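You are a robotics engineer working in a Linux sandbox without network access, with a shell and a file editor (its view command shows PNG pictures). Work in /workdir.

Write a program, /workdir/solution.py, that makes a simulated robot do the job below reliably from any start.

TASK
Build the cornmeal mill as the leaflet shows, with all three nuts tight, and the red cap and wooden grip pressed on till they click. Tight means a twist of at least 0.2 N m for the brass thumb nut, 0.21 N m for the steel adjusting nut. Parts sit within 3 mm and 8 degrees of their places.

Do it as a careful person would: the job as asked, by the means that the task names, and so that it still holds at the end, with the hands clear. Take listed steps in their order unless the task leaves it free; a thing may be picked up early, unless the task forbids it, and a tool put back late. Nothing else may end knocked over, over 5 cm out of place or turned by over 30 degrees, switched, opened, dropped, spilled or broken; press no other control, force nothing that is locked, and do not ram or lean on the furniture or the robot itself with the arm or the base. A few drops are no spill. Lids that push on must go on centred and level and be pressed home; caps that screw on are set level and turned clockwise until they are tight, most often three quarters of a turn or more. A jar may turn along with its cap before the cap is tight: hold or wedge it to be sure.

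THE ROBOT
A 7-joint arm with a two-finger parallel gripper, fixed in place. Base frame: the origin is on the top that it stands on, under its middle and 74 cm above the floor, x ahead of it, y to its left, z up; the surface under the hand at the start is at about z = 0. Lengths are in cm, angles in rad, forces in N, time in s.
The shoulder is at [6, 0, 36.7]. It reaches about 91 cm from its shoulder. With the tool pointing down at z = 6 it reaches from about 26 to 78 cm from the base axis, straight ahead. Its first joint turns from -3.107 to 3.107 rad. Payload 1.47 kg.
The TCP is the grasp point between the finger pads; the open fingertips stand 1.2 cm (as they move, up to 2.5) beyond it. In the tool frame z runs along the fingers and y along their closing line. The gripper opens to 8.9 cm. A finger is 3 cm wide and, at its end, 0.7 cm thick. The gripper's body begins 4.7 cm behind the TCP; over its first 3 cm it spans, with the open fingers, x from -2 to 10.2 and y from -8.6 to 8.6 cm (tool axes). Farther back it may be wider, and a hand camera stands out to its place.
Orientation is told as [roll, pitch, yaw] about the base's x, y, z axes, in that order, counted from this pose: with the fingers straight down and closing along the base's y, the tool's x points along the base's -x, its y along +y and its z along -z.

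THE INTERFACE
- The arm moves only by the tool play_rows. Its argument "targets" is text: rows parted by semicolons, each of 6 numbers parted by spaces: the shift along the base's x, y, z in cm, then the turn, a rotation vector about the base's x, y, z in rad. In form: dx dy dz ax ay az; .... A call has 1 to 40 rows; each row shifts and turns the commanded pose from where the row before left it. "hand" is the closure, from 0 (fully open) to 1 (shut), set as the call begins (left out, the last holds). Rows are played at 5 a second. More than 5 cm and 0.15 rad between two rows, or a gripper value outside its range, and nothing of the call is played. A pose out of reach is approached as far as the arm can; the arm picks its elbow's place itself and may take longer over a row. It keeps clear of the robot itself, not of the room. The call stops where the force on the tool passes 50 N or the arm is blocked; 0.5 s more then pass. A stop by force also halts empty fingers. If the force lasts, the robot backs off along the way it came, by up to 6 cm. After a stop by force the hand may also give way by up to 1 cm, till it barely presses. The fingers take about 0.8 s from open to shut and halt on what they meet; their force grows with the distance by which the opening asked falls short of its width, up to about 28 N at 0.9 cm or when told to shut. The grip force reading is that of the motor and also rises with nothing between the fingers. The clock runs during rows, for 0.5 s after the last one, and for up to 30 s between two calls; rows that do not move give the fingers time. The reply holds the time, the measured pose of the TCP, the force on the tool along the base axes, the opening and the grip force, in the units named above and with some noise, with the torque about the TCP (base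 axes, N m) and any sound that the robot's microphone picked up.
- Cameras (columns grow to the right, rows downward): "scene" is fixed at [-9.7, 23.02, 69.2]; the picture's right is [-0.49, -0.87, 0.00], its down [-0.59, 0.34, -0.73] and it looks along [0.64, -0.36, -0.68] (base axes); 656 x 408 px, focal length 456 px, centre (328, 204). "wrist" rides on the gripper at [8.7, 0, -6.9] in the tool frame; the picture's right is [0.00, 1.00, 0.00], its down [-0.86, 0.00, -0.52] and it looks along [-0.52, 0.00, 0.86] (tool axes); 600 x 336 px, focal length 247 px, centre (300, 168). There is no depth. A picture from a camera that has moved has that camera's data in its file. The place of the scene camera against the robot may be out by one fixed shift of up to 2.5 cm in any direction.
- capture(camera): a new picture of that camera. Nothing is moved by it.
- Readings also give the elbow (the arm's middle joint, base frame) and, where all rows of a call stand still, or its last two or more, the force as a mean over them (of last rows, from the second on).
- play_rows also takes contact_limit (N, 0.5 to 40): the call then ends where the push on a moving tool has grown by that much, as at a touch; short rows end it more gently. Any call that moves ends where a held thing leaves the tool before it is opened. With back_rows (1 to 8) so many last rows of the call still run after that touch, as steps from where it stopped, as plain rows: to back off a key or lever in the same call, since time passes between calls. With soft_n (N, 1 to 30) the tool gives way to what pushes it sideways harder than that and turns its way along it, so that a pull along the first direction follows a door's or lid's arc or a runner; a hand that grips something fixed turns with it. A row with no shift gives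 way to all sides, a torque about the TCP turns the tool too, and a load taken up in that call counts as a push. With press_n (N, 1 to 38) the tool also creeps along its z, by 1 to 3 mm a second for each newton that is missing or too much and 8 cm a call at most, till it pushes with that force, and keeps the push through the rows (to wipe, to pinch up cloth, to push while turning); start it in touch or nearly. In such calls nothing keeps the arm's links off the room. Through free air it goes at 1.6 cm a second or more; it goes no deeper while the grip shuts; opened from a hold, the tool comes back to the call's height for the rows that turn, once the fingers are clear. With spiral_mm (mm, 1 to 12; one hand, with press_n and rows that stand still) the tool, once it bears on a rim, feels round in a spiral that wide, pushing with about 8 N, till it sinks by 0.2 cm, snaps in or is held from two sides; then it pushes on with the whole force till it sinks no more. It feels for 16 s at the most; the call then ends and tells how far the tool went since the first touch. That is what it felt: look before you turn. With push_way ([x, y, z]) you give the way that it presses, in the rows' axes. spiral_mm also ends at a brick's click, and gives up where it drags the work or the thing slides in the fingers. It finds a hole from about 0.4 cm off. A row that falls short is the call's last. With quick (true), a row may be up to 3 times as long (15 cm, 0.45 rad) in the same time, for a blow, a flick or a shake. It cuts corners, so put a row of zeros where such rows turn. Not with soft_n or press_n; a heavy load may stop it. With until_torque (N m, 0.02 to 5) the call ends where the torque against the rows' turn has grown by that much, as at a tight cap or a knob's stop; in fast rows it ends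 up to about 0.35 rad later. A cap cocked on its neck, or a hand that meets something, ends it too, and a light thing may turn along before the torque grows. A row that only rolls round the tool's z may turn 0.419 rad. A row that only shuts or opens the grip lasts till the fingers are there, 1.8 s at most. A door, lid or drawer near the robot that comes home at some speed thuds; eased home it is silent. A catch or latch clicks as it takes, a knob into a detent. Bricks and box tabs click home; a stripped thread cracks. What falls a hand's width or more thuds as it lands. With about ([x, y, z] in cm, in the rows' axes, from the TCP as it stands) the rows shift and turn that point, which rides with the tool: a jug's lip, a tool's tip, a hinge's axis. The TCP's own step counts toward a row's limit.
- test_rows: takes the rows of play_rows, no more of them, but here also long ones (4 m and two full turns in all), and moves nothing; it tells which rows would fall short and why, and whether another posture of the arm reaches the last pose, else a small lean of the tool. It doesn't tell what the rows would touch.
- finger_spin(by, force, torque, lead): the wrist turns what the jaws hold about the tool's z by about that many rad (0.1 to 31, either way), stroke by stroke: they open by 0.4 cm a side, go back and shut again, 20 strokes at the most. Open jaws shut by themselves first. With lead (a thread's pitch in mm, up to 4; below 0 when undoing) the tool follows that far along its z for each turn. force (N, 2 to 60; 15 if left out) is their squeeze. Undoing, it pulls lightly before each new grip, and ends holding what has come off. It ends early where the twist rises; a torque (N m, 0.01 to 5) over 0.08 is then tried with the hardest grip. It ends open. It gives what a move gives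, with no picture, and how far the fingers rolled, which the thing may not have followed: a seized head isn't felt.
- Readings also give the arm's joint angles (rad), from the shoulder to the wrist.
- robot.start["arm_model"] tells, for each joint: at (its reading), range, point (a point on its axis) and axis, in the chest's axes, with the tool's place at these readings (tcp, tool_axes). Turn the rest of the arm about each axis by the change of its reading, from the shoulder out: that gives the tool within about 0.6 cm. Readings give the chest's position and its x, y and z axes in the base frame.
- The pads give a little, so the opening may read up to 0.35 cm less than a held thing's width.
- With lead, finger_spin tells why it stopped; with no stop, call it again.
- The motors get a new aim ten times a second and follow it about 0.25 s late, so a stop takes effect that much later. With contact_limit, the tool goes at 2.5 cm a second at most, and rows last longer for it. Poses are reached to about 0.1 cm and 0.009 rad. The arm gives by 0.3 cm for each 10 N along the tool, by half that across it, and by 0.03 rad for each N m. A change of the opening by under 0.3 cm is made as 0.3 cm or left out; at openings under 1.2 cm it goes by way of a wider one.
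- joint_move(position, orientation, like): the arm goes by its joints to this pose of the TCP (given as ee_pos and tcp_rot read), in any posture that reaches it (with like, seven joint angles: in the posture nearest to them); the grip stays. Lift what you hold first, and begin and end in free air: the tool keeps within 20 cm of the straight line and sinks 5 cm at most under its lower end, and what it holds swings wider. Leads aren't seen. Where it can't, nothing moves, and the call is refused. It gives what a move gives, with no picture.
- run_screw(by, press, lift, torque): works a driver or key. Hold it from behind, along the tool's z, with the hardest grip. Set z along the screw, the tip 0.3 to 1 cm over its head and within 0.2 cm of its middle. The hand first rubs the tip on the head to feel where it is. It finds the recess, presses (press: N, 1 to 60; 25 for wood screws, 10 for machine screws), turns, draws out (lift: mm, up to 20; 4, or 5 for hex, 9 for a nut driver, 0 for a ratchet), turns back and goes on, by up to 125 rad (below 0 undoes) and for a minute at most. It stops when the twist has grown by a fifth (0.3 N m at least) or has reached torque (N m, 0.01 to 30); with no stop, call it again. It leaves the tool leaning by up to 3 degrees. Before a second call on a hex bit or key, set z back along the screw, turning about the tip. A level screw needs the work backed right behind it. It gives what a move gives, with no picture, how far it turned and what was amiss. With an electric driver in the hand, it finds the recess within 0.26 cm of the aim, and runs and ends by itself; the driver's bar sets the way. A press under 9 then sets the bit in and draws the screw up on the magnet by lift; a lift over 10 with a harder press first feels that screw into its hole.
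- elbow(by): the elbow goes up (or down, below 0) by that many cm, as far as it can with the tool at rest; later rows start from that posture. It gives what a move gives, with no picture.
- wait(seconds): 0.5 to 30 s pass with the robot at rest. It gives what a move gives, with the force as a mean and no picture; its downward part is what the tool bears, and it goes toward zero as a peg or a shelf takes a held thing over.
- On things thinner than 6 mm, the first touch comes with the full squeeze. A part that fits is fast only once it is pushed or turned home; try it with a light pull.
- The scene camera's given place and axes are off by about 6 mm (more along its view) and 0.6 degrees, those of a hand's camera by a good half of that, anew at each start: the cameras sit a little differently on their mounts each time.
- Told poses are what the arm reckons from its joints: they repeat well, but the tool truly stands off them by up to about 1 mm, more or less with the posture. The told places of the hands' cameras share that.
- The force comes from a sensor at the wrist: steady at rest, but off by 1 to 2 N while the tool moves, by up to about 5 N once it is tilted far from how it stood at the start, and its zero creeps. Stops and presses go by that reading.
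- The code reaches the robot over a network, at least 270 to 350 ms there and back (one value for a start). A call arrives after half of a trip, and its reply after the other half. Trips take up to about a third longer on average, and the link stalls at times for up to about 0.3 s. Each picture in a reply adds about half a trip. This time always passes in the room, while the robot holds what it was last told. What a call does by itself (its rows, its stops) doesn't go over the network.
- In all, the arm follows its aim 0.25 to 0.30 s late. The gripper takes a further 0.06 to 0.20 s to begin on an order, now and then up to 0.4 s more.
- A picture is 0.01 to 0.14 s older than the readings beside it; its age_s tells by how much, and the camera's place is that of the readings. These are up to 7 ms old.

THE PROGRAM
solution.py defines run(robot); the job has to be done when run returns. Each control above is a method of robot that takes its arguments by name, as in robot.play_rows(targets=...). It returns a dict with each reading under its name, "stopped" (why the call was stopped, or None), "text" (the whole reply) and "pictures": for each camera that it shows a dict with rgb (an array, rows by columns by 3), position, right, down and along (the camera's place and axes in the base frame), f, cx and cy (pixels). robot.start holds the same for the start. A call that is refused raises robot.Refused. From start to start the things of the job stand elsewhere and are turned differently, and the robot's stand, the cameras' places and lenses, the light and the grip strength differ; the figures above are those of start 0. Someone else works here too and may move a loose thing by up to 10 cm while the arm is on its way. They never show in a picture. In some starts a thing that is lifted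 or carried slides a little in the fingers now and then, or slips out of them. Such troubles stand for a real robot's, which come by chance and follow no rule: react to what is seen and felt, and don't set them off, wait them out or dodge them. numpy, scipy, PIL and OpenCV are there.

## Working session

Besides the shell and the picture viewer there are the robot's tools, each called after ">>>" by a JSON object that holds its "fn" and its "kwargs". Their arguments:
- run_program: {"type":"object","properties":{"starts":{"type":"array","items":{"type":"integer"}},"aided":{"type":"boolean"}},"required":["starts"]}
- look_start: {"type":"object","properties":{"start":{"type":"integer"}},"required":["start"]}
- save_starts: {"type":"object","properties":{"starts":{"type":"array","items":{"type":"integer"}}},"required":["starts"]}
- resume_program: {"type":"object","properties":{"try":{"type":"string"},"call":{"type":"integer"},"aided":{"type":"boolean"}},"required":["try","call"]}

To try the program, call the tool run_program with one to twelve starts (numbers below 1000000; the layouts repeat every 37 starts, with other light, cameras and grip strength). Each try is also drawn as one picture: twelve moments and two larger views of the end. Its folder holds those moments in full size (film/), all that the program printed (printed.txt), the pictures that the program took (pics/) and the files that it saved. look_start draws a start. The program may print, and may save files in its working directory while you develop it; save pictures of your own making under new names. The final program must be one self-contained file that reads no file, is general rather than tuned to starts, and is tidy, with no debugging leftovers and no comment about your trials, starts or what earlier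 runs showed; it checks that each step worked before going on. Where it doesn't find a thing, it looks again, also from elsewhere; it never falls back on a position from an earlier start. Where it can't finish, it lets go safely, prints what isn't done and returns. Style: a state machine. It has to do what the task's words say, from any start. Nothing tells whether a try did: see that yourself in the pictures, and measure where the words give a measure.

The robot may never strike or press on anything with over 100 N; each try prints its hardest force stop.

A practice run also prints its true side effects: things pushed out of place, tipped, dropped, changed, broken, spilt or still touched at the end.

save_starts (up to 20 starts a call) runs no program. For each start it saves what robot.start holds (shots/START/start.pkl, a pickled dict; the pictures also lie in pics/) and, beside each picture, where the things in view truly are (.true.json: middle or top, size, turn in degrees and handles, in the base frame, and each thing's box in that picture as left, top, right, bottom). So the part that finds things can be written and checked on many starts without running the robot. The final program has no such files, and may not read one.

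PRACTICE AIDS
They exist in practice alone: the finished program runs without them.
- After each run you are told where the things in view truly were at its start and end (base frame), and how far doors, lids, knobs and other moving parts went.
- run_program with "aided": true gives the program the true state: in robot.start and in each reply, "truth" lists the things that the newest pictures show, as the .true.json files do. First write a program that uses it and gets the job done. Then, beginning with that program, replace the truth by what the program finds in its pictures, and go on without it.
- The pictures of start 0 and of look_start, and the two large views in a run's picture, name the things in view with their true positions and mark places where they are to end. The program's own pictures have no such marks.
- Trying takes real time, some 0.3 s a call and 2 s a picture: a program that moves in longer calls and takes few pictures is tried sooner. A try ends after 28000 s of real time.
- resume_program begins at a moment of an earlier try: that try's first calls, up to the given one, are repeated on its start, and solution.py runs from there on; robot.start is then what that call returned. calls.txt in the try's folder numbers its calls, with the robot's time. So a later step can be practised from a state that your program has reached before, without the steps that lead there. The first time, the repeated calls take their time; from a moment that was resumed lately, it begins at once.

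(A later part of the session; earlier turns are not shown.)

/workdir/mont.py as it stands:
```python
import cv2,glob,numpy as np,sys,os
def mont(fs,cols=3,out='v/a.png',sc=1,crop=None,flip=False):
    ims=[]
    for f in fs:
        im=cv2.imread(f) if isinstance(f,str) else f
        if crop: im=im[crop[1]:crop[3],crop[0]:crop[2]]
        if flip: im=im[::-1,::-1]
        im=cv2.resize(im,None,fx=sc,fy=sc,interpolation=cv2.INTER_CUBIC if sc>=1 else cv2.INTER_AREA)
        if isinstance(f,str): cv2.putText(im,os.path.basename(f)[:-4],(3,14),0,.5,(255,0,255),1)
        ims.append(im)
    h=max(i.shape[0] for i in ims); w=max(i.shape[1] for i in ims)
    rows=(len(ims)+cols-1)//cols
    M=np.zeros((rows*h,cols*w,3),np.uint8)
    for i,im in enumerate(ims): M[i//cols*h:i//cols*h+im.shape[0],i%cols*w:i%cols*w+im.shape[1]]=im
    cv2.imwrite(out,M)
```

```bash
cd /workdir && cat sec.sh lg.sh ly.sh vt.py; ls runs/050_start38 | head -50; ./lg.sh 050_start38 100 252 | cut -c1-170 | grep -v '^#' | head -120
```

```text
#!/bin/bash
# sec.sh run from-pattern to-pattern
awk "/$2/{f=1} f{print} f&&/$3/{exit}" /workdir/runs/$1/log.txt | grep -v '^saved\|capture$\| wait ' | sed 's/play_rows //; s/targets: //; s/\b0\.0\b/0/g; s/, / /g; s/contact_limit/cl/; s/ \(-\?\)0\./ \1./g; s/\[\(-\?\)0\./[\1./g; s/ 0 0 0\]/]/g; s/the force on the tool changed by as much as was asked; the commanded pose now lies on the row.s line as far along as the tool got/touch/; s/the commanded pose is now the measured one//; s/stopped in //; s/  */ /g; s/push_way: [^]]*\]//' | cut -c1-${W:-240}
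#!/bin/bash
# lg.sh run [from-pattern] : log without the call lines;  lg.sh run a b : calls a..b
f=/workdir/runs/$1/log.txt
if [ -z "$2" ]; then grep -v '^  #' $f | cut -c1-${W:-200}; else awk -v a=$2 -v b=$3 '/^  #/{n=substr($1,2)+0} n>=a&&n<=b' $f | sed 's/play_rows //; s/targets: //; s/\b0\.0\b/0/g; s/, / /g; s/contact_limit/cl/; s/ \(-\?\)0\./ \1./g; s/ 0 0 0\]/]/g' | cut -c1-${W:-260}; fi
for r in "$@"; do echo --- $r; awk '/^  #/{n=$1; if (match($0,/\|\| .*/)) tr=substr($0,RSTART,70)} /^####|^[a-z]+: |^Not done|^Traceback|Error|^== park/{print n, substr($0,1,70), (/^####.*DROP|^####.*RETA/?tr:"")}' runs/$r/log.txt | cut -c1-150; done
import pickle,glob,time,sys
exec(''.join(open(f).read() for f in sorted(glob.glob('src/[a-g]_*.py'))))
from mont import mont
np.set_printoptions(suppress=True,precision=3,linewidth=150)
def load(s):
    sh,T=pickle.load(open(f'runs/009_start{s}/shots.pkl','rb'))
    return [(t,View(p,o,np.eye(4))) for t,p,o in sh],T
def tframe(t):
    a=np.radians(t['yaw']); F=upright(t['centre'][0],t['centre'][1],t['foot_top_z'][0],a)
    off={'cornmeal mill base':(0,1.75),'meal scoop box':(0,1.15),'green crank':(-3.4,0)}.get(t['name'],(0,0))
    return F@upright(*off)
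def draw(view,items,sc=1,box=None):
    im=view.image[:,:,::-1].clip(0,255).astype(np.uint8)
    x0,y0,x1,y1=box or (0,0,600,336)
    im=cv2.resize(im[y0:y1,x0:x1],None,fx=sc,fy=sc,interpolation=cv2.INTER_CUBIC)
    for shape,F in items:
        s=Sighting(view,shape,lambda u:inv(view.camera)@F,bare=not shape.solids); uv,_=s.select(0)
        for p in (uv-[x0,y0])*sc-.5: cv2.circle(im,tuple((p*16).astype(int)),13,(255,0,255),-1,cv2.LINE_AA,4)
    return im
def gridpts(g,z=0):
    x,y=np.meshgrid(np.arange(0,95,g),np.arange(-60,62,g)); P=np.c_[x.ravel(),y.ravel(),np.full(x.size,z)]
    return P[np.hypot(P[:,0]-6,P[:,1])<92]
NAMES={'cornmeal mill base':BASE,'meal scoop box':BOX,'steel dowel':DOWEL,'lower grinding burr':LOWER,'bronze bearing':BEARING,'upper grinding burr':UPPER,'green burr housing':HOUSING,'cream hopper':HOPPER,'green crank':CRANK,'black spacer':SPACER,'brass thumb nut':THUMB_NUT,'steel adjusting nut':STEEL_NUT,'red spindle cap':CAP,'wooden crank grip':GRIP,'mill leaflet':LEAFLET,'speckled enamel tray':GREY_TRAY,'pale yellow enamel tray':YELLOW_TRAY}
def err(kind,F,T):
    c=[tframe(t) for t in T if NAMES.get(t['name']) is kind]
    if kind is LEAFLET: c=[f@upright(0,-9.65) for f in c]
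    if kind is RACK:
        d=[tframe(t)[:3,3] for t in T if 'dowel' in t['name']]; c=[upright(*(d[0]+d[1])/2,math.atan2(*(d[1]-d[0])[1::-1]))]
    if not c: return 99,0
    G=min(c,key=lambda G:norm(G[:2,3]-F[:2,3]))
    return round(norm(G[:2,3]-F[:2,3]),2), round(math.degrees(wrap(yaw_of(F)-yaw_of(G),kind.period))) if kind.period else 0
KINDS={k.name:k for k in list(NAMES.values())+[RACK]}
def loadw(d):
    D=pickle.load(open(f'runs/{d}/survey.pkl','rb')); W=World(); W.things=[Thing(KINDS[n],F) for n,F in D['world']]
    return W,D
def loadv(D): return [View(p,o,D['cor']) for p,o in D['pics']]
def loads(path):
    S=pickle.load(open('runs/'+path+'.pkl','rb')); W=World()
    for n,F,f in S['things']: W.things.append(Thing(KINDS[n],F)); W.things[-1].fitted=f
    K=Kinematics.__new__(Kinematics); K.__dict__=S['kin']
    return S,W,K,Planner(Pilot(None,K,W))
calls.txt
film
film.png
log.txt
pics
printed.txt
solution.py
st_101.pkl
st_106.pkl
st_107.pkl
st_122.pkl
st_130.pkl
st_152.pkl
st_178.pkl
st_189.pkl
st_195.pkl
st_202.pkl
st_211.pkl
st_222.pkl
st_228.pkl
st_237.pkl
st_244.pkl
st_251.pkl
st_50.pkl
st_86.pkl
survey.pkl
  #100 capture
held .31 [ .029 -.006 -.024] [-0.002  .002 -.005]
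  #101 t188.5 {(6 [0 0 3.0])} -> [11.35 47.1 7.76] [0 -.401 -1.838] F [0.1 .4 0] M [-0.02 .02 -.03] o .99 27.6    || dowel[11.0 45.5 5.2] y0 t2 z3.7
== aim dowel
saved 101 cpu 20
  #102 t191.3 {(8 [-0.093 .005 21.021 -.002 .002 -.004])} -> [11.29 47.06 28.75] [0 -.403 -1.838] F [-0.4 .3 .1] M [-0.01 -.05 0] o .99 27.9    || dowel[10.9 45.4 26.2] y
  #103 t193.0 joint_move {like: [1.29 .33 -0 1.71 -.19 1.46 -.45]} -> [23.65 43.8 28.74] [0 -.401 -1.356] F [0 .2 .3] M [0.02 .02 -.02] o .99 27.9 [1.21 .326 .086 1.716 -
  #104 t194.9 joint_move {like: [1.13 .15 -.01 1.99 -.41 1.18 -1.02]} -> [33.3 38.37 28.72] [0 -.4 -.808] F [0.4 .4 .6] M [-0.01 .1 -.05] o .99 27.8 [1.063 .147 .061 1.99
  #105 t196.7 joint_move {like: [0.89 -.08 0 2.32 -.52 .79 -1.67]} -> [39.59 31.82 28.7] [-0.005 -.401 -.23] F [-0.1 0 -.2] M [0.01 .01 0] o .99 27.7 [0.918 -.077 -.028 2
  #106 t198.8 {(6 [0 -0 -17.034])} -> [39.61 31.87 11.72] [0.002 -.403 -.234] F [0.1 0 .4] M [0 .05 -.01] o .21 1.5    || dowel[40.3 32.0 6.7] y47 t90 z6.2
aim: the dowel has left the fingers
== recover dowel
saved 106 cpu 21
  #107 t199.5 {(3 [0 0 3.0]) cl: 8} -> [39.58 31.81 11.7] [0 -.403 -.232] F [0.2 .2 .2] M [-0.02 .05 -.02] o 0 22.4  stopped in row 1: the held thing left the tool; the c
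== choose dowel
saved 107 cpu 21
== approach dowel
  #108 t202.2 {(4 [0 0 0]) hand: .7865168539325843} -> [39.58 31.81 11.7] [0 -.403 -.232] F [0.4 .2 .4] M [-0.03 .09 -.02] o 1.89 0    
  #109 t204.2 {(5 [-0.093 .074 14.023 .001 .001 .001])} -> [39.45 31.82 25.74] [0 -.402 -.232] F [0 .2 .2] M [-0.02 .04 -.01] o 1.89 .1    
  #110 t207.2 joint_move {like: [1.34 .43 0 1.64 .01 1.47 .03]} -> [16.47 47.07 25.69] [0 -.396 -1.831] F [0.3 -.2 .5] M [0.07 .04 -.03] o 1.89 0 [1.281 .431 .079 1.644 -
  #111 t209.1 {(5 [0 0 -15.0])} -> [16.47 47.12 10.71] [-0.002 -.402 -1.831] F [-0.1 -.1 .8] M [0.07 -.02 -.01] o 1.89 0    
  #112 t210.4 wait {seconds: .5} -> [16.47 47.06 10.72] [-0.002 -.402 -1.831] F [-0.1 -.2 .3] M [0.06 -.01 -.01] o 1.89 .1    
  #113 capture
confirm dowel rack .8 [ .04   .035 -.   ] .001
  #114 t213.4 {(4 [0.038 .038 -3.697 0 0 .001]) cl: 5} -> [16.48 47.14 7.06] [-0.002 -.402 -1.831] F [0 -.1 .4] M [0.05 0 -.02] o 1.89 .1    
  #115 t214.8 wait {seconds: .5} -> [16.47 47.12 7.07] [-0.002 -.402 -1.831] F [0.1 -.2 .4] M [0.06 .01 -.03] o 1.89 0    
  #116 capture
confirm dowel rack .77 [-0.016 -.042 -.   ] -.001
== grasp dowel
  #117 t216.5 {(1 [-0.01 -.022 0 0 0 -0])} -> [16.47 47.12 7.07] [-0.002 -.402 -1.831] F [-0.1 0 .3] M [0.02 -.02 -.01] o 1.89 0    
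  #118 t219.0 {(8 [0 0 -2.303]) cl: 5} -> [16.5 47.07 4.75] [-0.002 -.402 -1.831] F [0.1 -.1 .2] M [0.03 .01 -.02] o 1.89 .1    
  #119 t221.1 {(4 [0 0 0]) hand: 1.0} -> [16.5 47.07 4.73] [-0.002 -.402 -1.831] F [0.1 .2 .6] M [0.02 .01 -.01] o .99 28.1    || dowel[16.0 45.5 2.2] y0 t1 z0.7
  #120 t222.4 wait {seconds: .5} -> [16.5 47.07 4.73] [-0.002 -.402 -1.831] F [0.3 .2 .4] M [0 .03 -.02] o .99 28.0    
  #121 capture
held .36 [ .003 -.001 -.037] [-0.     .    -.001]
  #122 t225.1 {(6 [0 0 3.0])} -> [16.5 47.04 7.7] [-0.002 -.402 -1.831] F [-0.2 -.2 0] M [0.06 -.04 -.01] o .99 28.0    || dowel[16.0 45.5 5.2] y0 t1 z3.7
== aim dowel
saved 122 cpu 22
  #123 t227.9 {(8 [-0.079 .041 21.014 0 .002 .002])} -> [16.43 47.15 28.78] [-0.002 -.402 -1.831] F [-0.1 0 -.4] M [0 -.01 -.01] o .99 27.5    || dowel[16.0 45.6 26.3] y0
  #124 t229.6 joint_move {like: [1.23 .34 -.01 1.7 -.21 1.45 -.51]} -> [26.87 43.2 28.75] [0.002 -.403 -1.344] F [0 .1 .3] M [0.03 .03 -.01] o .99 28.2 [1.164 .339 .073 1
  #125 t231.4 joint_move {like: [1.09 .15 -.01 1.99 -.41 1.17 -1.06]} -> [34.88 37.8 28.74] [-0.002 -.403 -.803] F [-0.2 0 .3] M [0.04 0 0] o .99 27.7 [1.031 .152 .059 1.
  #126 t233.2 joint_move {like: [0.89 -.08 0 2.32 -.52 .79 -1.67]} -> [39.6 31.78 28.78] [0.005 -.398 -.232] F [0 .2 .3] M [-0.02 .04 -.01] o .99 27.6 [0.901 -.084 -.014 
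  #127 t235.3 {(6 [0 -0 -17.001])} -> [39.62 31.83 11.74] [0.002 -.399 -.232] F [0.1 .1 0] M [0 .03 -.02] o .99 28.3    || dowel[41.2 31.5 9.2] y92 t1 z7.7
  #128 t236.6 wait {seconds: .5} -> [39.57 31.78 11.72] [0 -.398 -.232] F [0.2 .1 0] M [0 .05 -.01] o .99 28.2    || dowel[41.2 31.4 9.2] y92 t1 z7.7
  #129 capture
track .32 .31 [-0.032 -.001 -.089  .001  .004 -.   ] 
base .79 [ .008 -.009  .021] [-0.    -.     .001]
  #130 t238.3 {(1 [0.007 -.011 .021 0 0 .001])} -> [39.57 31.78 11.71] [0 -.398 -.232] F [0.1 -.4 -.2] M [0.06 .03 .01] o .99 27.8    
== insert dowel
saved 130 cpu 22
true hold ('steel dowel' array([ .05 -.01  .05]) 1)
  #131 t240.0 {(3 [0 0 -1.2]) cl: 5} -> [39.73 31.84 11.13] [0 -.399 -.232] F [0.9 0 2.4] M [-0.03 0 -.01] o .99 27.8  stopped in row 3: the force on the tool changed by 
  #132 t241.7 {(4 [-0.104 -.148 -.209])} -> [39.58 31.77 11.17] [0.003 -.403 -.234] F [1.5 .6 5.0] M [-0.08 -.13 -.03] o .99 28.1    || dowel[40.2 32.1 6.8] y48 t79 z5.9;
  #133 t243.2 {(3 [-0.047 -.074 -.209])} -> [39.65 31.71 11.11] [0.007 -.407 -.236] F [2.9 .6 6.4] M [-0.04 -.12 -.02] o .99 28.0    || dowel[40.3 32.1 6.8] y48 t74 z5.9;
  #134 t244.7 {(3 [-0.061 -.022 -.208])} -> [39.67 31.74 11.04] [0.009 -.41 -.237] F [3.5 -.2 8.6] M [-0.03 -.23 -.01] o .99 28.1    || dowel[40.4 32.1 6.8] y49 t69 z5.7;
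  #135 t246.2 {(3 [-0.049 -.011 -.208])} -> [39.56 31.79 10.95] [0.009 -.412 -.237] F [2.4 -.7 11.2] M [-0.1 -.24 -.02] o .99 28.1    || dowel[40.5 32.1 6.9] y51 t61 z5.6
  #136 t247.5 {(2 [0.02 -.01 -.135])} -> [39.54 31.76 10.83] [0.007 -.412 -.237] F [2.2 -1.6 12.5] M [-0.14 -.22 -.04] o .99 27.3    || dowel[40.5 32.1 6.9] y53 t57 z5.6;
  #137 t248.6 {(1 [0.002 .035 -.067])} -> [39.54 31.77 10.82] [0.007 -.412 -.237] F [1.7 -1.8 13.5] M [-0.13 -.22 -.04] o .99 28.0    || dowel[40.6 32.1 7.0] y55 t55 z5.6
lowered [ .    -.038  2.013] [ 1.7 -1.8 13.5]
  #138 t249.9 wait {seconds: .5} -> [39.53 31.79 10.81] [0.007 -.41 -.237] F [1.7 -1.3 13.1] M [-0.15 -.18 -.06] o .99 28.0    || dowel[40.5 32.1 7.0] y55 t56 z5.6; dowel
  #139 capture
track .38 .4 [-0.027 -.001 -.051  .001 -.002 -.   ] 
lowered [-0.018 -.016  2.   ] [ 1.7 -1.3 13.1]
  #140 t255.2 {(2 [0 0 0]) press_n: 6 spiral_mm: 3 push_way: [0 0 -1]} -> [39.68 31.62 10.18] [-0.002 -.368 -.222] F [-0.5 -.3 .8] M [0.05 .05 .01] o .99 28.2  stopped in
lowered [-0.038 -.163  1.303] [-0.5 -.3  .8]
  #141 t256.6 {(3 [0 0 .5])} -> [39.76 31.65 10.67] [-0.002 -.368 -.222] F [0.2 -.1 -.4] M [0.02 .03 0] o .99 28.1    || dowel[41.6 31.2 8.2] y91 t17 z6.6
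  #142 t257.7 {(1 [-0.129 .021 -.06 -.005 -.032 -0])} -> [39.62 31.64 10.66] [0 -.4 -.223] F [-0.2 .3 .3] M [-0.03 .01 -.02] o .99 27.9    || dowel[41.5 31.2 8.3] y91 t19
  #143 t260.6 {(11 [0 0 -.863]) cl: 3.5} -> [39.58 31.66 10.13] [0 -.4 -.223] F [-0.1 -.2 .5] M [0 .04 -.01] o .99 27.9  stopped in row 10: the force on the tool changed 
  #144 t262.1 {(3 [-0.05 -.104 -.206])} -> [39.57 31.66 10.12] [0.003 -.403 -.225] F [-0.2 -.4 3.9] M [0 -.03 -.01] o .99 27.9    
  #145 t263.6 {(3 [-0.039 -.061 -.206])} -> [39.56 31.66 10.12] [0.003 -.405 -.225] F [-2.7 -.9 8.7] M [-0.07 -.05 -.04] o .99 27.6    
  #146 t265.1 {(3 [0.021 -.088 -.206])} -> [39.55 31.67 10.11] [0.007 -.408 -.225] F [-2.3 -1.1 12.0] M [-0.09 -.06 -.05] o .99 27.9    
  #147 t266.4 {(2 [-0.026 -.012 -.093])} -> [39.56 31.67 10.11] [0.007 -.408 -.225] F [-4.2 -1.5 14.5] M [-0.05 -.06 -.03] o .99 27.9    || dowel[41.5 31.3 7.7] y91 t19 z
lowered [ .009 -.115  1.296] [-4.2 -1.5 14.5]
  #148 t267.8 wait {seconds: .5} -> [39.57 31.68 10.12] [0.007 -.408 -.225] F [-4.1 -1.0 14.1] M [-0.1 -.09 -.05] o .99 27.6    
  #149 capture
track .28 .31 [-0.022  .014 -.02  -.005 -.004  .002] 
lowered [ .019 -.105  1.306] [-4.1 -1.  14.1]
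  #150 t285.4 {(2 [0 0 0]) press_n: 6 spiral_mm: 5 push_way: [0 0 -1]} -> [39.18 31.81 9.52] [0.016 -.402 -.202] F [-0.8 2.8 1.8] M [0.02 -.02 .03] o .99 28.2   the tool 
lowered [-0.38   .106  .697] [-0.8  2.8  1.8]
== release dowel
true hold ('steel dowel' array([ .11 -.03  .24]) 10)
  #151 t287.6 {(4 [0 0 0]) hand: .7865168539325843} -> [39.24 31.56 9.51] [0.012 -.398 -.208] F [-0.7 -1.0 3.7] M [0.07 -.02 .02] o 1.89 .1    
  #152 t289.2 {(4 [-0.055 .189 2.638])} -> [39.1 31.88 12.05] [0.01 -.396 -.206] F [-0.1 .2 -.2] M [-0.03 -.01 -.02] o 1.89 0    || dowel[40.2 33.3 6.7] y23 t90 z6.0
== press dowel
saved 152 cpu 22
  #153 t291.8 {(6 [-0.069 .124 15.037 -.003 .006 -.005])} -> [39.08 32.04 27.22] [0.007 -.393 -.211] F [-0.1 .7 0] M [-0.1 -.01 -.05] o 1.89 .1    
  #154 t295.7 joint_move {like: [0.78 -.01 -.01 2.25 -.11 .82 .82]} -> [40.01 31.38 27.07] [-0.002 .124 -3.112] F [0.1 .1 0] M [-0.03 .01 0] o 1.89 0 [0.672 -.016 .103 2.
  #155 t297.6 {(5 [-0.001 .002 -14.349])} -> [39.92 31.46 12.65] [0 .122 -3.108] F [0.1 .2 -.1] M [-0.03 .04 -.01] o 1.89 .2    
  #156 t299.7 {(4 [0 0 0]) hand: 1.0} -> [39.92 31.43 12.66] [0 .124 -3.108] F [-0.2 .2 .2] M [-0.03 -.02 0] o 0 22.6    
  #157 t301.4 {(4 [0 0 -1.6]) cl: 4} -> [39.95 31.33 11.12] [0 .124 -3.108] F [-0.2 .2 -.1] M [-0.03 -.01 0] o 0 22.9    
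  #158 t303.2 {(27 [0 0 -1.597]) cl: 4} -> [39.95 31.36 11.08] [0 .124 -3.108] F [-0.4 0 .5] M [-0.02 -.05 -.01] o 0 22.9  stopped in row 5: the force on the tool changed
  #159 t304.9 {(4 [-0.073 -.079 -.221])} -> [39.95 31.37 11.07] [-0.002 .126 -3.109] F [-0.6 .1 3.9] M [-0.02 -.07 -.01] o 0 22.3    
  #160 t306.3 {(3 [-0.056 -.072 -.222])} -> [39.97 31.42 11.05] [-0.005 .129 -3.109] F [-0.7 -.1 6.8] M [0.01 -.07 0] o 0 22.2    || dowel[41.0 31.5 7.2] y99 t10 z5.6
  #161 t307.8 {(3 [-0.05 -.051 -.221])} -> [39.98 31.44 11.05] [-0.007 .133 -3.108] F [-1.2 -.5 10.5] M [-0.01 -.09 0] o 0 22.1    || dowel[41.0 31.5 7.2] y99 t9 z5.6
  #162 t309.4 {(3 [-0.052 -.06 -.222])} -> [39.98 31.46 11.02] [-0.007 .134 -3.11] F [-1.8 -.6 13.5] M [-0.04 -.11 -.01] o 0 21.9    || dowel[40.2 33.4 6.7] y23 t90 z6.0
  #163 t310.8 {(3 [-0.035 -.057 -.222])} -> [39.98 31.45 10.85] [-0.009 .134 -3.108] F [-2.5 -.5 15.3] M [-0.02 -.08 0] o 0 22.2    || dowel[41.0 31.5 7.0] y99 t10 z5.5
  #164 t312.3 {(3 [-0.01 -.04 -.222])} -> [39.97 31.45 10.85] [-0.009 .138 -3.11] F [-2.5 -1.9 19.8] M [-0.04 -.14 .02] o 0 21.7    
  #165 t313.8 {(3 [-0.081 -.041 -.221])} -> [39.97 31.45 10.81] [-0.01 .14 -3.112] F [-2.2 -2.0 22.6] M [-0.04 -.12 -.02] o 0 21.6    
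  #166 t315.3 {(3 [-0.061 -.052 -.221])} -> [39.98 31.45 10.78] [-0.012 .143 -3.112] F [-1.8 -1.8 24.1] M [-0.03 -.17 0] o 0 21.6    
  #167 t316.8 {(3 [-0.041 -.038 -.222])} -> [40.05 31.44 10.7] [-0.012 .14 -3.114] F [-2.2 -2.2 26.2] M [-0.07 -.19 -.01] o 0 22.1    || dowel[41.0 31.5 6.9] y99 t8 z5.3
  #168 t318.2 {(3 [-0.028 -.026 -.221])} -> [40.06 31.44 10.67] [-0.012 .141 -3.114] F [-1.8 -3.0 29.0] M [-0.13 -.2 -.02] o 0 21.8    
  #169 t319.8 {(3 [-0.063 -.029 -.221])} -> [40.08 31.46 10.64] [-0.014 .145 -3.114] F [-2.2 -3.6 32.9] M [-0.11 -.23 -.02] o 0 21.9    || dowel[41.0 31.5 6.8] y99 t8 z5.
  #170 t321.2 {(3 [-0.057 -.057 -.221])} -> [40.12 31.5 10.53] [-0.016 .146 -3.114] F [-1.8 -3.8 35.1] M [-0.11 -.23 -.02] o 0 21.5    || dowel[41.1 31.5 6.7] y99 t8 z5.1
  #171 t322.7 {(3 [-0.053 -.037 -.222])} -> [40.14 31.46 10.42] [-0.018 .148 -3.114] F [-0.8 -3.0 35.3] M [-0.11 -.25 -.01] o 0 22.3    || dowel[41.1 31.5 6.6] y99 t8 z5.
  #172 t324.2 {(3 [-0.038 -.032 -.222])} -> [40.14 31.45 10.4] [-0.018 .15 -3.115] F [-1.4 -4.8 39.1] M [-0.11 -.23 -.02] o 0 22.0    || dowel[41.1 31.5 6.6] y99 t7 z5.0
  #173 t325.7 {(3 [-0.048 -.012 -.221])} -> [40.17 31.41 10.26] [-0.021 .152 -3.115] F [-0.6 -4.6 40.4] M [-0.05 -.24 0] o 0 22.0    || dowel[41.1 31.5 6.5] y99 t6 z4.9
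  #174 t327.2 {(3 [-0.049 -.028 -.21])} -> [40.17 31.38 10.18] [-0.021 .152 -3.117] F [-0.8 -5.9 42.8] M [-0.09 -.24 -.01] o 0 21.3    || dowel[41.1 31.5 6.4] y99 t6 z4.8
  #175 t328.5 {(2 [0.006 .048 -.078])} -> [40.18 31.38 10.14] [-0.021 .152 -3.117] F [-0.4 -6.1 43.0] M [-0.13 -.24 .01] o 0 22.3    || dowel[41.1 31.5 6.3] y99 t6 z4.8
  #176 t329.6 {(1 [-0.013 .008 -.066])} -> [40.18 31.38 10.13] [-0.021 .154 -3.119] F [-1.0 -7.6 45.6] M [-0.13 -.25 -.02] o 0 22.5    
pressed 0 [ .185 -.028  .119] [-1.  -7.6 45.6]
  #177 t332.4 {(10 [0.802 .653 2.727])} -> [39.94 31.45 10.14] [0 .119 -3.11] F [-0.3 -.2 .2] M [0.02 -.02 .01] o 0 23.0    
  #178 t333.5 {(1 [0 0 2.0])} -> [39.92 31.46 12.21] [0 .119 -3.11] F [-0.2 .2 -.2] M [-0.03 -.03 -.01] o 0 22.6    
== advance dowel
== choose dowel
saved 178 cpu 23
== seek dowel
saved 178 cpu 23
  #179 t335.3 {(4 [0 0 0]) hand: 1.0} -> [39.95 31.47 12.23] [0 .119 -3.11] F [0.1 .2 .1] M [-0.03 .03 -.01] o 0 22.3    
  #180 t337.5 {(6 [-0.068 .085 15.103 0 .002 -0])} -> [39.79 31.52 27.35] [0 .119 -3.11] F [-0.3 .1 -.1] M [-0.01 -.04 -.01] o 0 22.9    
  #181 t339.3 joint_move {like: [0.88 -.21 .07 2.54 -.69 .62 1.48]} -> [35.21 31.51 27.22] [0 .499 -3.138] F [0.2 0 .4] M [0.01 .05 0] o 0 22.5 [0.829 -.213 .122 2.539 -.
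```

```bash
cd /workdir && W=150 ./lg.sh 050_start38 180 230 | grep -v 'capture$\| wait \|saved' | cut -c1-150; cat src/d_vision.py
```

```text
  #180 t337.5 {(6 [-0.068 .085 15.103 0 .002 -0])} -> [39.79 31.52 27.35] [0 .119 -3.11] F [-0.3 .1 -.1] M [-0.01 -.04 -.01] o 0 22.9    
  #181 t339.3 joint_move {like: [0.88 -.21 .07 2.54 -.69 .62 1.48]} -> [35.21 31.51 27.22] [0 .499 -3.138] F [0.2 0 .4] M [0.01 .05 0] o 0 22.5 [0.829
  #182 t340.6 {(2 [0 0 -3.307])} -> [35.17 31.49 23.91] [0.002 .499 -3.136] F [0.3 .1 -.1] M [-0.02 .05 -.01] o 0 22.9    
  #185 t343.9 {(2 [0.029 .095 2.999 .001 -.001 -.002])} -> [35.16 31.58 26.92] [0 .499 -3.138] F [0.2 .3 -.3] M [-0.03 .02 -.02] o 0 22.9    
  #186 t346.1 joint_move {like: [0.79 .54 -.18 1.61 -.44 .71 1.16]} -> [63.39 35.59 26.97] [0.001 .497 2.923] F [0 -.2 .3] M [0.03 .04 .01] o 0 23.0 [
  #187 t347.4 {(1 [0.01 -.001 -2.998 -0 -0 -0])} -> [63.31 35.55 23.94] [0.001 .497 2.923] F [-0.3 -.1 -.2] M [0.01 -.02 .01] o 0 22.7    
== choose dowel
== approach dowel
  #190 t352.4 {(4 [0 0 0]) hand: .7865168539325843} -> [63.31 35.56 23.94] [0.001 .497 2.923] F [0.3 0 0] M [0.01 .04 -.01] o 1.89 .1    
  #191 t353.8 {(2 [-0.04 .026 4.277 -0 .002 .001])} -> [63.28 35.62 28.17] [0 .496 2.923] F [-0.2 -.1 -.1] M [0.02 -.02 .01] o 1.89 .1    
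  #192 t357.7 joint_move {like: [0.95 .02 -.03 2.2 -.5 .93 -1.39]} -> [39.68 32.37 28.2] [0.004 -.405 -.525] F [0.2 .2 .2] M [-0.01 .04 -.03] o 1.89 .
  #193 t359.6 {(5 [0.004 -0 -12.0 -0 -0 0])} -> [39.72 32.41 16.15] [0.002 -.405 -.527] F [0.5 .3 0] M [-0.04 .07 -.03] o 1.89 .1    
confirm dowel .18 [ .009 -.108  .   ] -0
approach: the dowel is not where it was
== choose dowel
== approach dowel
  #196 t364.8 {(4 [0 0 0]) hand: .7303370786516854} -> [39.7 32.4 16.2] [0.002 -.403 -.527] F [0.1 -.1 -.1] M [0.01 .03 -.01] o 2.39 0    
  #197 t366.6 {(4 [-0.031 .004 10.925 .001 -.005 -.004])} -> [39.71 32.36 27.11] [0.004 -.403 -.527] F [0 .2 -.6] M [-0.03 -.03 -.03] o 2.39 .1    
  #198 t369.8 joint_move {like: [1.15 .41 -.13 1.75 -.51 1.37 .5]} -> [41.05 35.77 26.31] [0.634 -.129 -2.468] F [0.1 -.4 .1] M [0.08 .04 -.02] o 2.39
  #199 t372.9 joint_move {like: [1.38 .79 -.27 1.28 -.5 1.82 2.38]} -> [37.52 39.95 27.18] [-0.009 1.0 1.932] F [0.1 -.1 -.2] M [0.03 .04 -.05] o 2.39
  #200 t375.0 {(6 [-0 -0 -15.001])} -> [37.51 39.9 12.1] [-0.005 1.0 1.934] F [0.1 .1 .2] M [0.05 .06 -.06] o 2.39 0    
confirm dowel .38 [-0.074 -.049  .   ] .02
approach: the dowel is not where it was
== choose dowel
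== drag dowel
drag: the dowel can't be reached
== seek dowel
  #203 t380.4 {(4 [0 0 0]) hand: 1.0} -> [37.49 39.88 12.11] [-0.005 1.0 1.936] F [-0.3 .1 .2] M [0.05 .02 -.02] o 0 22.8    
  #204 t382.6 {(6 [0.005 -.024 17.963 0 -.002 -.003])} -> [37.46 39.84 30.07] [-0.002 .998 1.939] F [0 -.1 -.2] M [0.02 .03 -.05] o 0 22.6    
  #205 t386.3 joint_move {like: [0.61 -.5 -0 2.8 -0 .35 0]} -> [38.69 22.69 30.11] [-0.003 .501 -2.54] F [-0.2 0 .1] M [-0.01 -.02 0] o 0 22.8 [0.606 
  #206 t388.4 {(6 [0.003 .002 -16.164])} -> [38.68 22.75 14.0] [-0.003 .501 -2.538] F [-0.1 -.2 .4] M [-0.01 .03 .02] o 0 21.9    
  #209 t393.8 joint_move {like: [0.14 .24 .13 2.28 .73 .75 -2.12]} -> [47.29 19.52 16.93] [0.002 .499 -1.331] F [-0.3 -.2 -.2] M [0 -.04 0] o 0 22.0 [
== choose dowel
== approach dowel
  #212 t399.5 {(4 [0 0 0]) hand: .7303370786516854} -> [47.28 19.5 16.91] [0.002 .497 -1.334] F [-0.1 -.1 -.3] M [0.01 -.01 .01] o 2.39 .1    
  #213 t402.0 {(6 [-0.096 .04 16.205 -.001 0 -0])} -> [47.18 19.57 33.14] [0.002 .497 -1.335] F [-0.5 .1 -.4] M [-0.01 -.06 -.02] o 2.39 0    
  #214 t405.4 joint_move {like: [0.79 .33 -.1 1.7 -.01 1.52 .23]} -> [41.74 28.94 29.23] [0.134 -.375 -2.713] F [-0.1 .1 0] M [0 -.02 0] o 2.39 0 [0.7
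  #215 t408.8 joint_move {like: [1.37 .7 -.22 1.25 -.57 1.91 2.31]} -> [37.34 39.92 33.19] [-0.002 1.0 1.977] F [-0.4 .3 0] M [0.01 0 -.01] o 2.39 0 [
  #216 t411.2 {(8 [-0 -0 -21.0])} -> [37.38 39.91 12.13] [0 1.0 1.977] F [-0.1 .5 .3] M [0.01 .03 -.04] o 2.39 .2    
confirm dowel .48 [0.222 .046 .   ] .074
  #219 t415.3 {(4 [0.875 -2.562 -1.693 0 0 .074]) cl: 5} -> [38.26 37.38 10.43] [0.005 1.003 2.059] F [0.1 .4 -.1] M [-0.02 .04 -.08] o 2.39 0    
confirm dowel .33 [ .02  -.038 -.   ] -.075
  #222 t419.0 {(3 [0 0 5.0])} -> [38.26 37.36 15.4] [0 1.0 2.054] F [-0.2 .6 -.1] M [-0.04 .02 -.06] o 2.39 0    
approach: the dowel is not where it was
== choose dowel
== approach dowel
  #223 t421.4 {(4 [0 0 0]) hand: .7865168539325843} -> [38.22 37.31 15.41] [0 1.0 2.054] F [0 .6 -.1] M [-0.03 .02 -.08] o 1.89 0    
  #224 t423.2 {(4 [-0.07 .015 11.909])} -> [38.17 37.34 27.4] [0 .998 2.056] F [-0.1 .2 .1] M [0.02 .03 -.05] o 1.89 .1    
  #225 t426.9 joint_move {like: [0.8 .48 0 1.52 0 1.54 .01]} -> [40.68 35.83 27.34] [-0.003 -.4 -2.353] F [0 .2 -.1] M [-0.04 .01 -.01] o 1.89 0 [0.75
  #226 t428.6 {(4 [0.019 .019 -11.128])} -> [40.71 35.9 16.27] [-0.002 -.4 -2.355] F [-0.1 .1 .1] M [-0.01 -.04 -.01] o 1.89 .1    
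confirm dowel 0 [-0.278 -1.075  .   ] 0
approach: the dowel is not where it was
== choose dowel
== drag dowel
drag: the dowel can't be reached
== seek dowel
  #229 t434.1 {(4 [0 0 0]) hand: 1.0} -> [40.68 35.86 16.23] [-0.002 -.4 -2.355] F [0.2 .4 -.1] M [-0.05 .03 -.01] o 0 22.5    
  #230 t435.9 {(4 [-0.067 -.03 9.721 .001 .002 .001])} -> [40.54 35.85 25.91] [-0.002 -.4 -2.355] F [0 0 -.6] M [-0.02 .01 -.02] o 0 22.5    
# ---------------------------------------------------------------- seeing

# colour name: (hue from, hue to in degrees, least saturation, most saturation, most brightness)
COLOURS = {
    "dark": (0, 360, 0.0, 0.42, 0.62), "grey": (0, 360, 0.0, 0.24, 1.0), "pale": (0, 360, 0.0, 0.36, 1.0),
    "lemon": (40, 80, 0.14, 0.62, 1.0), "wood": (12, 50, 0.2, 0.75, 1.0), "brass": (33, 64, 0.3, 1.0, 1.0),
    "bronze": (8, 50, 0.4, 1.0, 1.0), "green": (85, 185, 0.15, 1.0, 1.0), "red": (335, 375, 0.35, 1.0, 1.0),
}


def sample(image, uv, method=cv2.INTER_LINEAR):
    """The image's values at pixel places of any shape (..., 2)."""
    flat = (uv.reshape(-1, 2) - 0.5).astype(np.float32)
    padded = np.concatenate([flat, np.zeros((-len(flat) % 512, 2), np.float32)]).reshape(-1, 512, 2)
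    values = cv2.remap(image, padded, None, method, borderMode=cv2.BORDER_REPLICATE)
    return values.reshape(-1, *image.shape[2:])[:len(flat)].reshape(*uv.shape[:-1], *image.shape[2:])


class View:
    """A wrist picture with the place that it was taken from."""

    def __init__(self, picture, opening, correction):
        axes = Rotation.from_matrix(np.array([picture[key] for key in ("right", "down", "along")], float).T)
        self.told = pose(picture["position"], axes.as_matrix())
        self.tool = self.told @ inv(CAMERA_MOUNT)
        self.focal, self.centre = picture["f"], np.array([picture["cx"], picture["cy"]])
        self.lens = np.array([[self.focal, 0, picture["cx"]], [0, self.focal, picture["cy"]], [0, 0, 1.0]])
        self.correct(correction)
        self.image = cv2.GaussianBlur(np.asarray(picture["rgb"], np.float32), (0, 0), 0.6)
        self.size = np.array(self.image.shape[1::-1])
        self.opening = round(opening, 1)
        self.exact_opening = opening
        self.screens = [(pads(self.opening), self.tool), (hand(self.opening), self.tool)]
        self.cache = {}

    def correct(self, correction):
        """Takes the camera to stand off its told place by `correction`."""
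        self.camera = self.told @ correction
        self.back = inv(self.camera)

    def pixels(self, in_camera):
        return in_camera[..., :2] / np.maximum(in_camera[..., 2:], 0.5) * self.focal + self.centre

    def project(self, points, shift=(0, 0, 0)):
        """The pixels of points (n x 3) that are shifted by `shift`; those behind the camera come out mirrored."""
        matrix = self.lens @ self.back[:3]
        matrix[:, 3] += matrix[:, :3] @ shift
        return cv2.perspectiveTransform(points[None], matrix)[0]

    def shows(self, points, screens=()):
        """Which of the points are in the picture and not hidden."""
        shown = self.inside(self.project(points)) & (apply(self.back, points)[:, 2] > 2)
        shown[shown] = ~self.screened(points[shown], screens)
        return shown

    def inside(self, uv, margin=3):
        return np.all((uv > margin) & (uv < self.size - margin), axis=-1)

    def scale(self, point):
        """Pixels to the centimetre at a point."""
        return self.focal / max(1.0, apply(self.back, point)[2])

    def screened(self, points, things=()):
        """Which points the hand or one of the things hides."""
        result = np.zeros(len(points), bool)
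        if not len(points):
            return result
        for grow, screens in ((0.12, self.screens), (0.0, [(thing.kind.shape, thing.frame) for thing in things])):
            for shape, frame in screens:
                back = inv(frame)
                result |= shape.hides(apply(back, points), apply(back, self.camera[:3, 3]), grow - 0.03)
        return result

    def colour(self, name):
        """Per pixel: 1 for the colour, 0 for another, and 0.5 on the hand or in a glare."""
        if name not in self.cache:
            hue, saturation, value = cv2.split(cv2.cvtColor(self.image / 255, cv2.COLOR_RGB2HSV))
            first, last, least, most, brightest = COLOURS[name]
            least = np.where(value > 0.97, 0.3 * least, least)
            mask = (((hue - first) % 360 <= last - first) & (saturation >= least) & (saturation <= most)
                    & (value <= brightest)).astype(np.float32)
            mask[self.hand_mask() | (value > 0.97) & (saturation < least)] = 0.5
            mask[[0, -1]] = mask[:, [0, -1]] = 0.5
            self.cache[name] = mask
        return self.cache[name]

    def hand_mask(self):
        if "hand" not in self.cache:
            mask = np.zeros(self.image.shape[:2], np.uint8)
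            for shape, frame in self.screens:
                for solid in shape.solids:
                    points = apply(self.back @ frame, solid.skin(1.0))
                    if np.sum(points[:, 2] > 2) > 2:
                        outline = cv2.convexHull(self.pixels(points[points[:, 2] > 2]).astype(np.int32))
                        cv2.fillConvexPoly(mask, outline, 1)
            self.cache["hand"] = cv2.dilate(mask, np.ones((7, 7), np.uint8)) > 0
        return self.cache["hand"]

    def directions(self, blur):
        """Per pixel: the doubled angle of the edge direction as a vector, of length near 1 on a clear edge."""
        if blur not in self.cache:
            du, dv = (cv2.Sobel(self.image, cv2.CV_32F, *order, scale=1 / 8) for order in ((1, 0), (0, 1)))
            uu, vv, uv = (cv2.GaussianBlur(np.sum(a * b, 2), (0, 0), blur) for a, b in ((du, du), (dv, dv), (du, dv)))
            floor = (1.5 + 0.022 * cv2.GaussianBlur(self.image.mean(2), (0, 0), 2)) ** 2
            field = np.dstack([vv - uu, -2 * uv]) / (uu + vv + floor)[..., None]
            field[self.hand_mask()] = 0
            field[[0, -1]] = field[:, [0, -1]] = 0
            self.cache[blur] = field
        return self.cache[blur]

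    def edge_support(self, uv, along, blur):
        """How well the picture's edges agree with edges through `uv` in the directions `along`: -1 to 1."""
        field = sample(self.directions(blur), uv)
        du, dv = along[..., 0], along[..., 1]
        return (field[..., 0] * (du * du - dv * dv) + field[..., 1] * 2 * du * dv) / (du * du + dv * dv + 1e-12)

    def nearest_edges(self, uv, normals, radius):
        """For each place: how far along its normal the best edge lies, and how clear it is (0 to 1)."""
        steps = np.arange(-radius - 1, radius + 1.01, 0.5)
        across = np.c_[-normals[:, 1], normals[:, 0]]
        places = uv[:, None] + steps[None, :, None] * normals[:, None]
        profile = sum(sample(self.image, places + k * across[:, None], cv2.INTER_CUBIC) for k in (-1, 0, 1)) / 3
        slope = np.linalg.norm(profile[:, 2:] - profile[:, :-2], axis=2)
        steps, inner = steps[2:-2], slope[:, 1:-1]
        merit = np.where((inner >= slope[:, :-2]) & (inner >= slope[:, 2:]),
                         inner * np.exp(-(steps / radius) ** 2), 0)
        rows, best = np.arange(len(uv)), merit.argmax(1)
        before, peak, after = slope[rows, best], slope[rows, best + 1], slope[rows, best + 2]
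        bend = np.minimum(before - 2 * peak + after, -1e-6)
        offset = steps[best] + np.clip(0.25 * (before - after) / bend, -0.3, 0.3)
        clear = np.clip(peak / (6 + 0.1 * profile.mean((1, 2))), 0, 1)
        return offset, np.where(merit.max(1) > 0, clear, 0)


class Sighting:
    """A shape looked for in a view. `place` gives its pose in the camera's frame from the unknowns of a fit."""

    def __init__(self, view, shape, place, screens=(), bare=False):
        self.view, self.shape, self.place, self.screens, self.bare = view, shape, place, screens, bare

    def select(self, unknowns):
        """Chooses the edge points that show, and returns their pixels and directions."""
        view, in_camera = self.view, self.place(unknowns)
        step = max(self.shape.step, 1.5 * apply(in_camera, self.shape.middle)[2] / view.focal)
        points, tangents = self.shape.edges(inv(in_camera)[:3, 3], step)
        uv = view.pixels(apply(in_camera, points))
        along = view.pixels(apply(in_camera, points + 0.01 * tangents)) - uv
        shown = view.inside(uv) & (apply(in_camera, points)[:, 2] > 2)
        if not self.bare:
            shown[shown] = ~view.screened(apply(view.camera @ in_camera, points[shown]), self.screens)
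        self.points, self.share = points[shown], float(shown.mean())
        return uv[shown], along[shown] / (np.linalg.norm(along[shown], axis=1)[:, None] + 1e-12)


def fit(sightings, spread, radii, start=None):
    """Finds the unknowns (about zero, within `spread`) that lay the shapes' edges on the pictures' edges.
    Each round looks for the edges within the next of the `radii` (pixels)."""
    spread = np.asarray(spread, float)
    unknowns = np.zeros(len(spread)) if start is None else np.array(start, float)
    for radius in radii:
        errors, slopes, weights = [], [], []
        for sighting in sightings:
            uv, along = sighting.select(unknowns)
            if len(uv) < 6:
                continue
            normals = np.c_[along[:, 1], -along[:, 0]]
            offset, clear = sighting.view.nearest_edges(uv, normals, radius)
            moved = [sighting.view.pixels(apply(sighting.place(unknowns + 1e-4 * nudge), sighting.points))
                     for nudge in np.eye(len(spread))]
            slopes.append(np.stack([np.sum((m - uv) * normals, 1) for m in moved], 1) * 1e4)
            errors.append(-offset)
            weights.append(clear ** 2)
        if not errors:
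            break
        errors, slopes, weights = np.concatenate(errors), np.vstack(slopes), np.concatenate(weights)
        prior, change = 2.0 / spread ** 2, np.zeros(len(spread))
        for _ in range(8):
            robust = weights / (1 + ((errors + slopes @ change) / max(0.5, radius / 4)) ** 2)
            change = -np.linalg.solve(slopes.T @ (slopes * robust[:, None]) + np.diag(prior),
                                      slopes.T @ (robust * errors) + prior * unknowns)
        unknowns += change
    return unknowns


def agreement(sightings, unknowns):
    """How well the fitted edges are borne out (up to 1), and the largest share of a shape's edges that shows."""
    support = [np.zeros(4)]
    for sighting in sightings:
        uv, along = sighting.select(unknowns)
        if len(uv):
            support.append(sighting.view.edge_support(uv, along, 0.6))
    return float(np.concatenate(support).mean()), max(sighting.share for sighting in sightings)


def locate(kind, guess, views, screens=(), shift=0.5, turn=0.1, rise=1e-4, lean=1e-5, radii=(5, 3, 2, 1.5)):
    """Fits a thing's pose near a guess. Returns the pose, the agreement and the share of it that shows."""
    sightings = [Sighting(view, kind.shape, lambda u, back=view.back: back @ nudged(guess, u), screens)
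                 for view in views]
    unknowns = fit(sightings, (shift, shift, rise, lean, lean, turn if kind.period or is_lying(guess) else 1e-5), radii)
    return (nudged(guess, unknowns), *agreement(sightings, unknowns))


def colour_share(kind, frame, views, screens=()):
    """The share of a thing's visible probes that has its colour."""
    probes, hits = apply(frame, kind.probes + [0, 0, 0.05]), [np.full(1, 0.5)]
    for view in views:
        uv = view.project(probes)[view.shows(probes, screens)]
        if len(uv):
            hits.append(sample(view.colour(kind.colour), uv))
    return float(np.concatenate(hits).mean())


def merits(kind, view, places, yaws):
    """How much the view suggests the kind standing at each of the places (n x 3), for each of the yaws."""
    result = np.zeros((len(yaws), len(places)), np.float32)
    middles = apply(view.back, places + kind.shape.middle * UP)
    seen = np.flatnonzero(view.inside(view.pixels(middles), -30) & (middles[:, 2] > 5))
    places, blur = places.astype(np.float32), 1.0 if kind.grid < 0.35 else 2.0 if kind.grid < 0.9 else 3.5
    result[:, seen] = -0.25
    for row, yaw in zip(result, yaws):
        axes, index, spots = rot((0, 0, yaw)), seen, places[seen]
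        misses, support = np.zeros((2, len(seen)), np.float32)
        for count, probe in enumerate(kind.probes @ axes.T, 1):
            if len(index):
                misses += 1 - sample(view.colour(kind.colour), view.project(spots, probe), cv2.INTER_NEAREST)
            if len(index) and count > 0.5 * len(kind.probes):
                keep = np.flatnonzero(misses <= 0.5 * len(kind.probes))
                index, spots, misses, support = index[keep], spots[keep], misses[keep], support[keep]
        for count, (point, tangent) in enumerate(zip(*(part @ axes.T for part in kind.outline)), 1):
            if len(index):
                uv = view.project(spots, point)
                support += view.edge_support(uv, view.project(spots, point + 0.1 * tangent) - uv, blur)
            if len(index) and count % 8 == 0:
                keep = np.flatnonzero(support > 0.1 * count)
                index, spots, misses, support = index[keep], spots[keep], misses[keep], support[keep]
        row[index] = support / len(kind.outline[0]) - 0.3 * misses / len(kind.probes)
    return result


def proposals(kind, views, places, count):
    """The poses among the places at which the views together suggest the kind most, best first."""
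    reach = np.linalg.norm(kind.outline[0][:, :2], axis=1).max()
    turns = 1 if kind.period < 1.1 else int(kind.period * reach / (1.6 * kind.grid)) + 1
    yaws = np.arange(turns) * kind.period / turns
    most, total, votes = np.zeros((3, turns, len(places)), np.float32)
    for view in views:
        merit = merits(kind, view, places, yaws)
        most, total, votes = np.maximum(most, merit), total + merit, votes + (merit != 0)
    merit = (most + total / (1 + votes)).ravel()
    hopeful, best = np.flatnonzero(merit > 0.15), []
    for k in hopeful[np.argsort(-merit[hopeful])[:60 * count]]:
        yaw, place = yaws[k // len(places)], places[k % len(places)]
        if len(best) < count and all(norm(place - frame[:3, 3]) > 3 * kind.grid + 0.3
                                     or abs(wrap(yaw - yaw_of(frame), kind.period or 1)) > 0.4 for frame in best):
            best.append(upright(*place, yaw))
    return [frame @ kind.rest for frame in best]


def best_views(kind, frame, views, screens, count):
    """The views that show most of a thing."""
    points = apply(frame, kind.outline[0][:12])
    ranked = sorted(((view.shows(points, screens).sum() * view.scale(frame[:3, 3]), view) for view in views),
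                    key=lambda entry: -entry[0])
    return [view for value, view in ranked[:count] if value > 0]


def calibrate(base, views):
    """Fits the base's pose and the camera's true place on the hand to views from all sides."""
    def correction(u):
        return pose(u[6:9], rot(u[9:12]))

    sightings = [Sighting(view, BASE.shape, lambda u, told=view.told: inv(told @ correction(u)) @ nudged(base, u))
                 for view in views]
    spread = (1, 1, 0.03, 3e-4, 3e-4, 0.05, 0.4, 0.4, 0.6, 0.01, 0.01, 0.01)
    unknowns = fit(sightings, spread, (7, 5, 3, 2))
    sightings += [Sighting(view, finger_edges(view.exact_opening), lambda u: inv(CAMERA_MOUNT @ correction(u)),
                           bare=True) for view in views]
    unknowns = fit(sightings, spread, (3, 2, 1.5, 1.5), unknowns)
    return nudged(base, unknowns), correction(unknowns), agreement(sightings[:len(views)], unknowns)[0]


def measure_hold(thing, grasp, before, after, screens):
    """A thing's pose in the tool's frame, from a view before the fingers closed on it and one after, with the
    agreement of the latter. In closing they draw it into their middle, and turn flat sides parallel to them."""
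    def held(u):
        frame, middle = inv(after.tool) @ nudged(thing.frame, u), grasp.frame[:3, 3]
        place = apply(frame, middle) * (1, 0, 1)
        if thing.kind in (BOX, CRANK) or is_lying(thing.frame):
            return pose(place) @ inv(grasp.frame)
        return shifted(frame, place - apply(frame, middle))

    sightings = [Sighting(before, thing.kind.shape, lambda u: before.back @ nudged(thing.frame, u), screens),
                 Sighting(after, thing.kind.shape, lambda u: after.back @ after.tool @ held(u), screens)]
    shift = 0.03 if thing.kind is DOWEL else 0.15
    unknowns = fit(sightings, (shift, shift, 0.01, 1e-5, 1e-5, 0.05 if thing.kind.period else 1e-5), (3, 2, 1.5))
    return held(unknowns), agreement(sightings[1:], unknowns)[0]


def track_hold(kind, grasp, held, view):
    """The held thing's pose in the tool's frame, and how well the view agrees with it. The pose is changed only where
    the view clearly shows that the thing has slid or turned between the pads."""
    pivot, mount = pose(apply(held, grasp.spot + 0.4 * UP)), view.back @ view.tool
    down, across = -view.tool[2, :3] * (1, 0, 1), np.array([0, 1.0, 0])
    ahead, play = np.cross(down, across), 0.04 if kind.period else 1e-5

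    def slipped(slide, aside, pitch, roll, yaw):
        change = np.r_[slide * down + aside * ahead, pitch * across + roll * ahead + yaw * down]
        return nudged(pivot, change) @ inv(pivot) @ held

    def tried(start, spread, radii):
        sightings = [Sighting(view, kind.shape, lambda u: mount @ slipped(*(u + start)))]
        unknowns = fit(sightings, spread, radii)
        slip = unknowns + start
        doubt = 0.04 * abs(slip[0]) + 0.1 * abs(slip[1]) + 0.3 * norm(slip[2:])
        return agreement(sightings, unknowns)[0] - doubt, slipped(*slip)

    steady = tried(np.zeros(5), (0.03, 0.03, 0.003, 0.003, play / 15), (1.5, 1.5))[0]
    starts = [(slide, 0, 0, 0, 0) for slide in (0, 0.3, 0.6, 0.9, 1.2)]
    starts += [(0, 0, pitch, 0, 0) for pitch in (-0.25, -0.12, 0.12, 0.25) if kind is not DOWEL]
    starts += [(0, 0, 0, roll, 0) for roll in (-0.08, 0.08) if kind in (GRIP, CAP, CRANK)]
    starts += [(slide, 0, 0, 0, yaw) for slide in (0, 0.6) for yaw in (-0.08, 0.08) if kind.period]
    fits = [tried(start, (0.2, 0.05, 0.02, 0.02, play), (5, 3, 2, 1.5)) for start in starts]
    agreed, best = max(fits, key=lambda found: found[0])
    print('track', round(steady, 2), round(agreed, 2), change_to(held, best), 'SLID' if agreed > steady + 0.1 else '')  #D
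    return (best, agreed) if agreed > steady + 0.1 else (held, steady)
```

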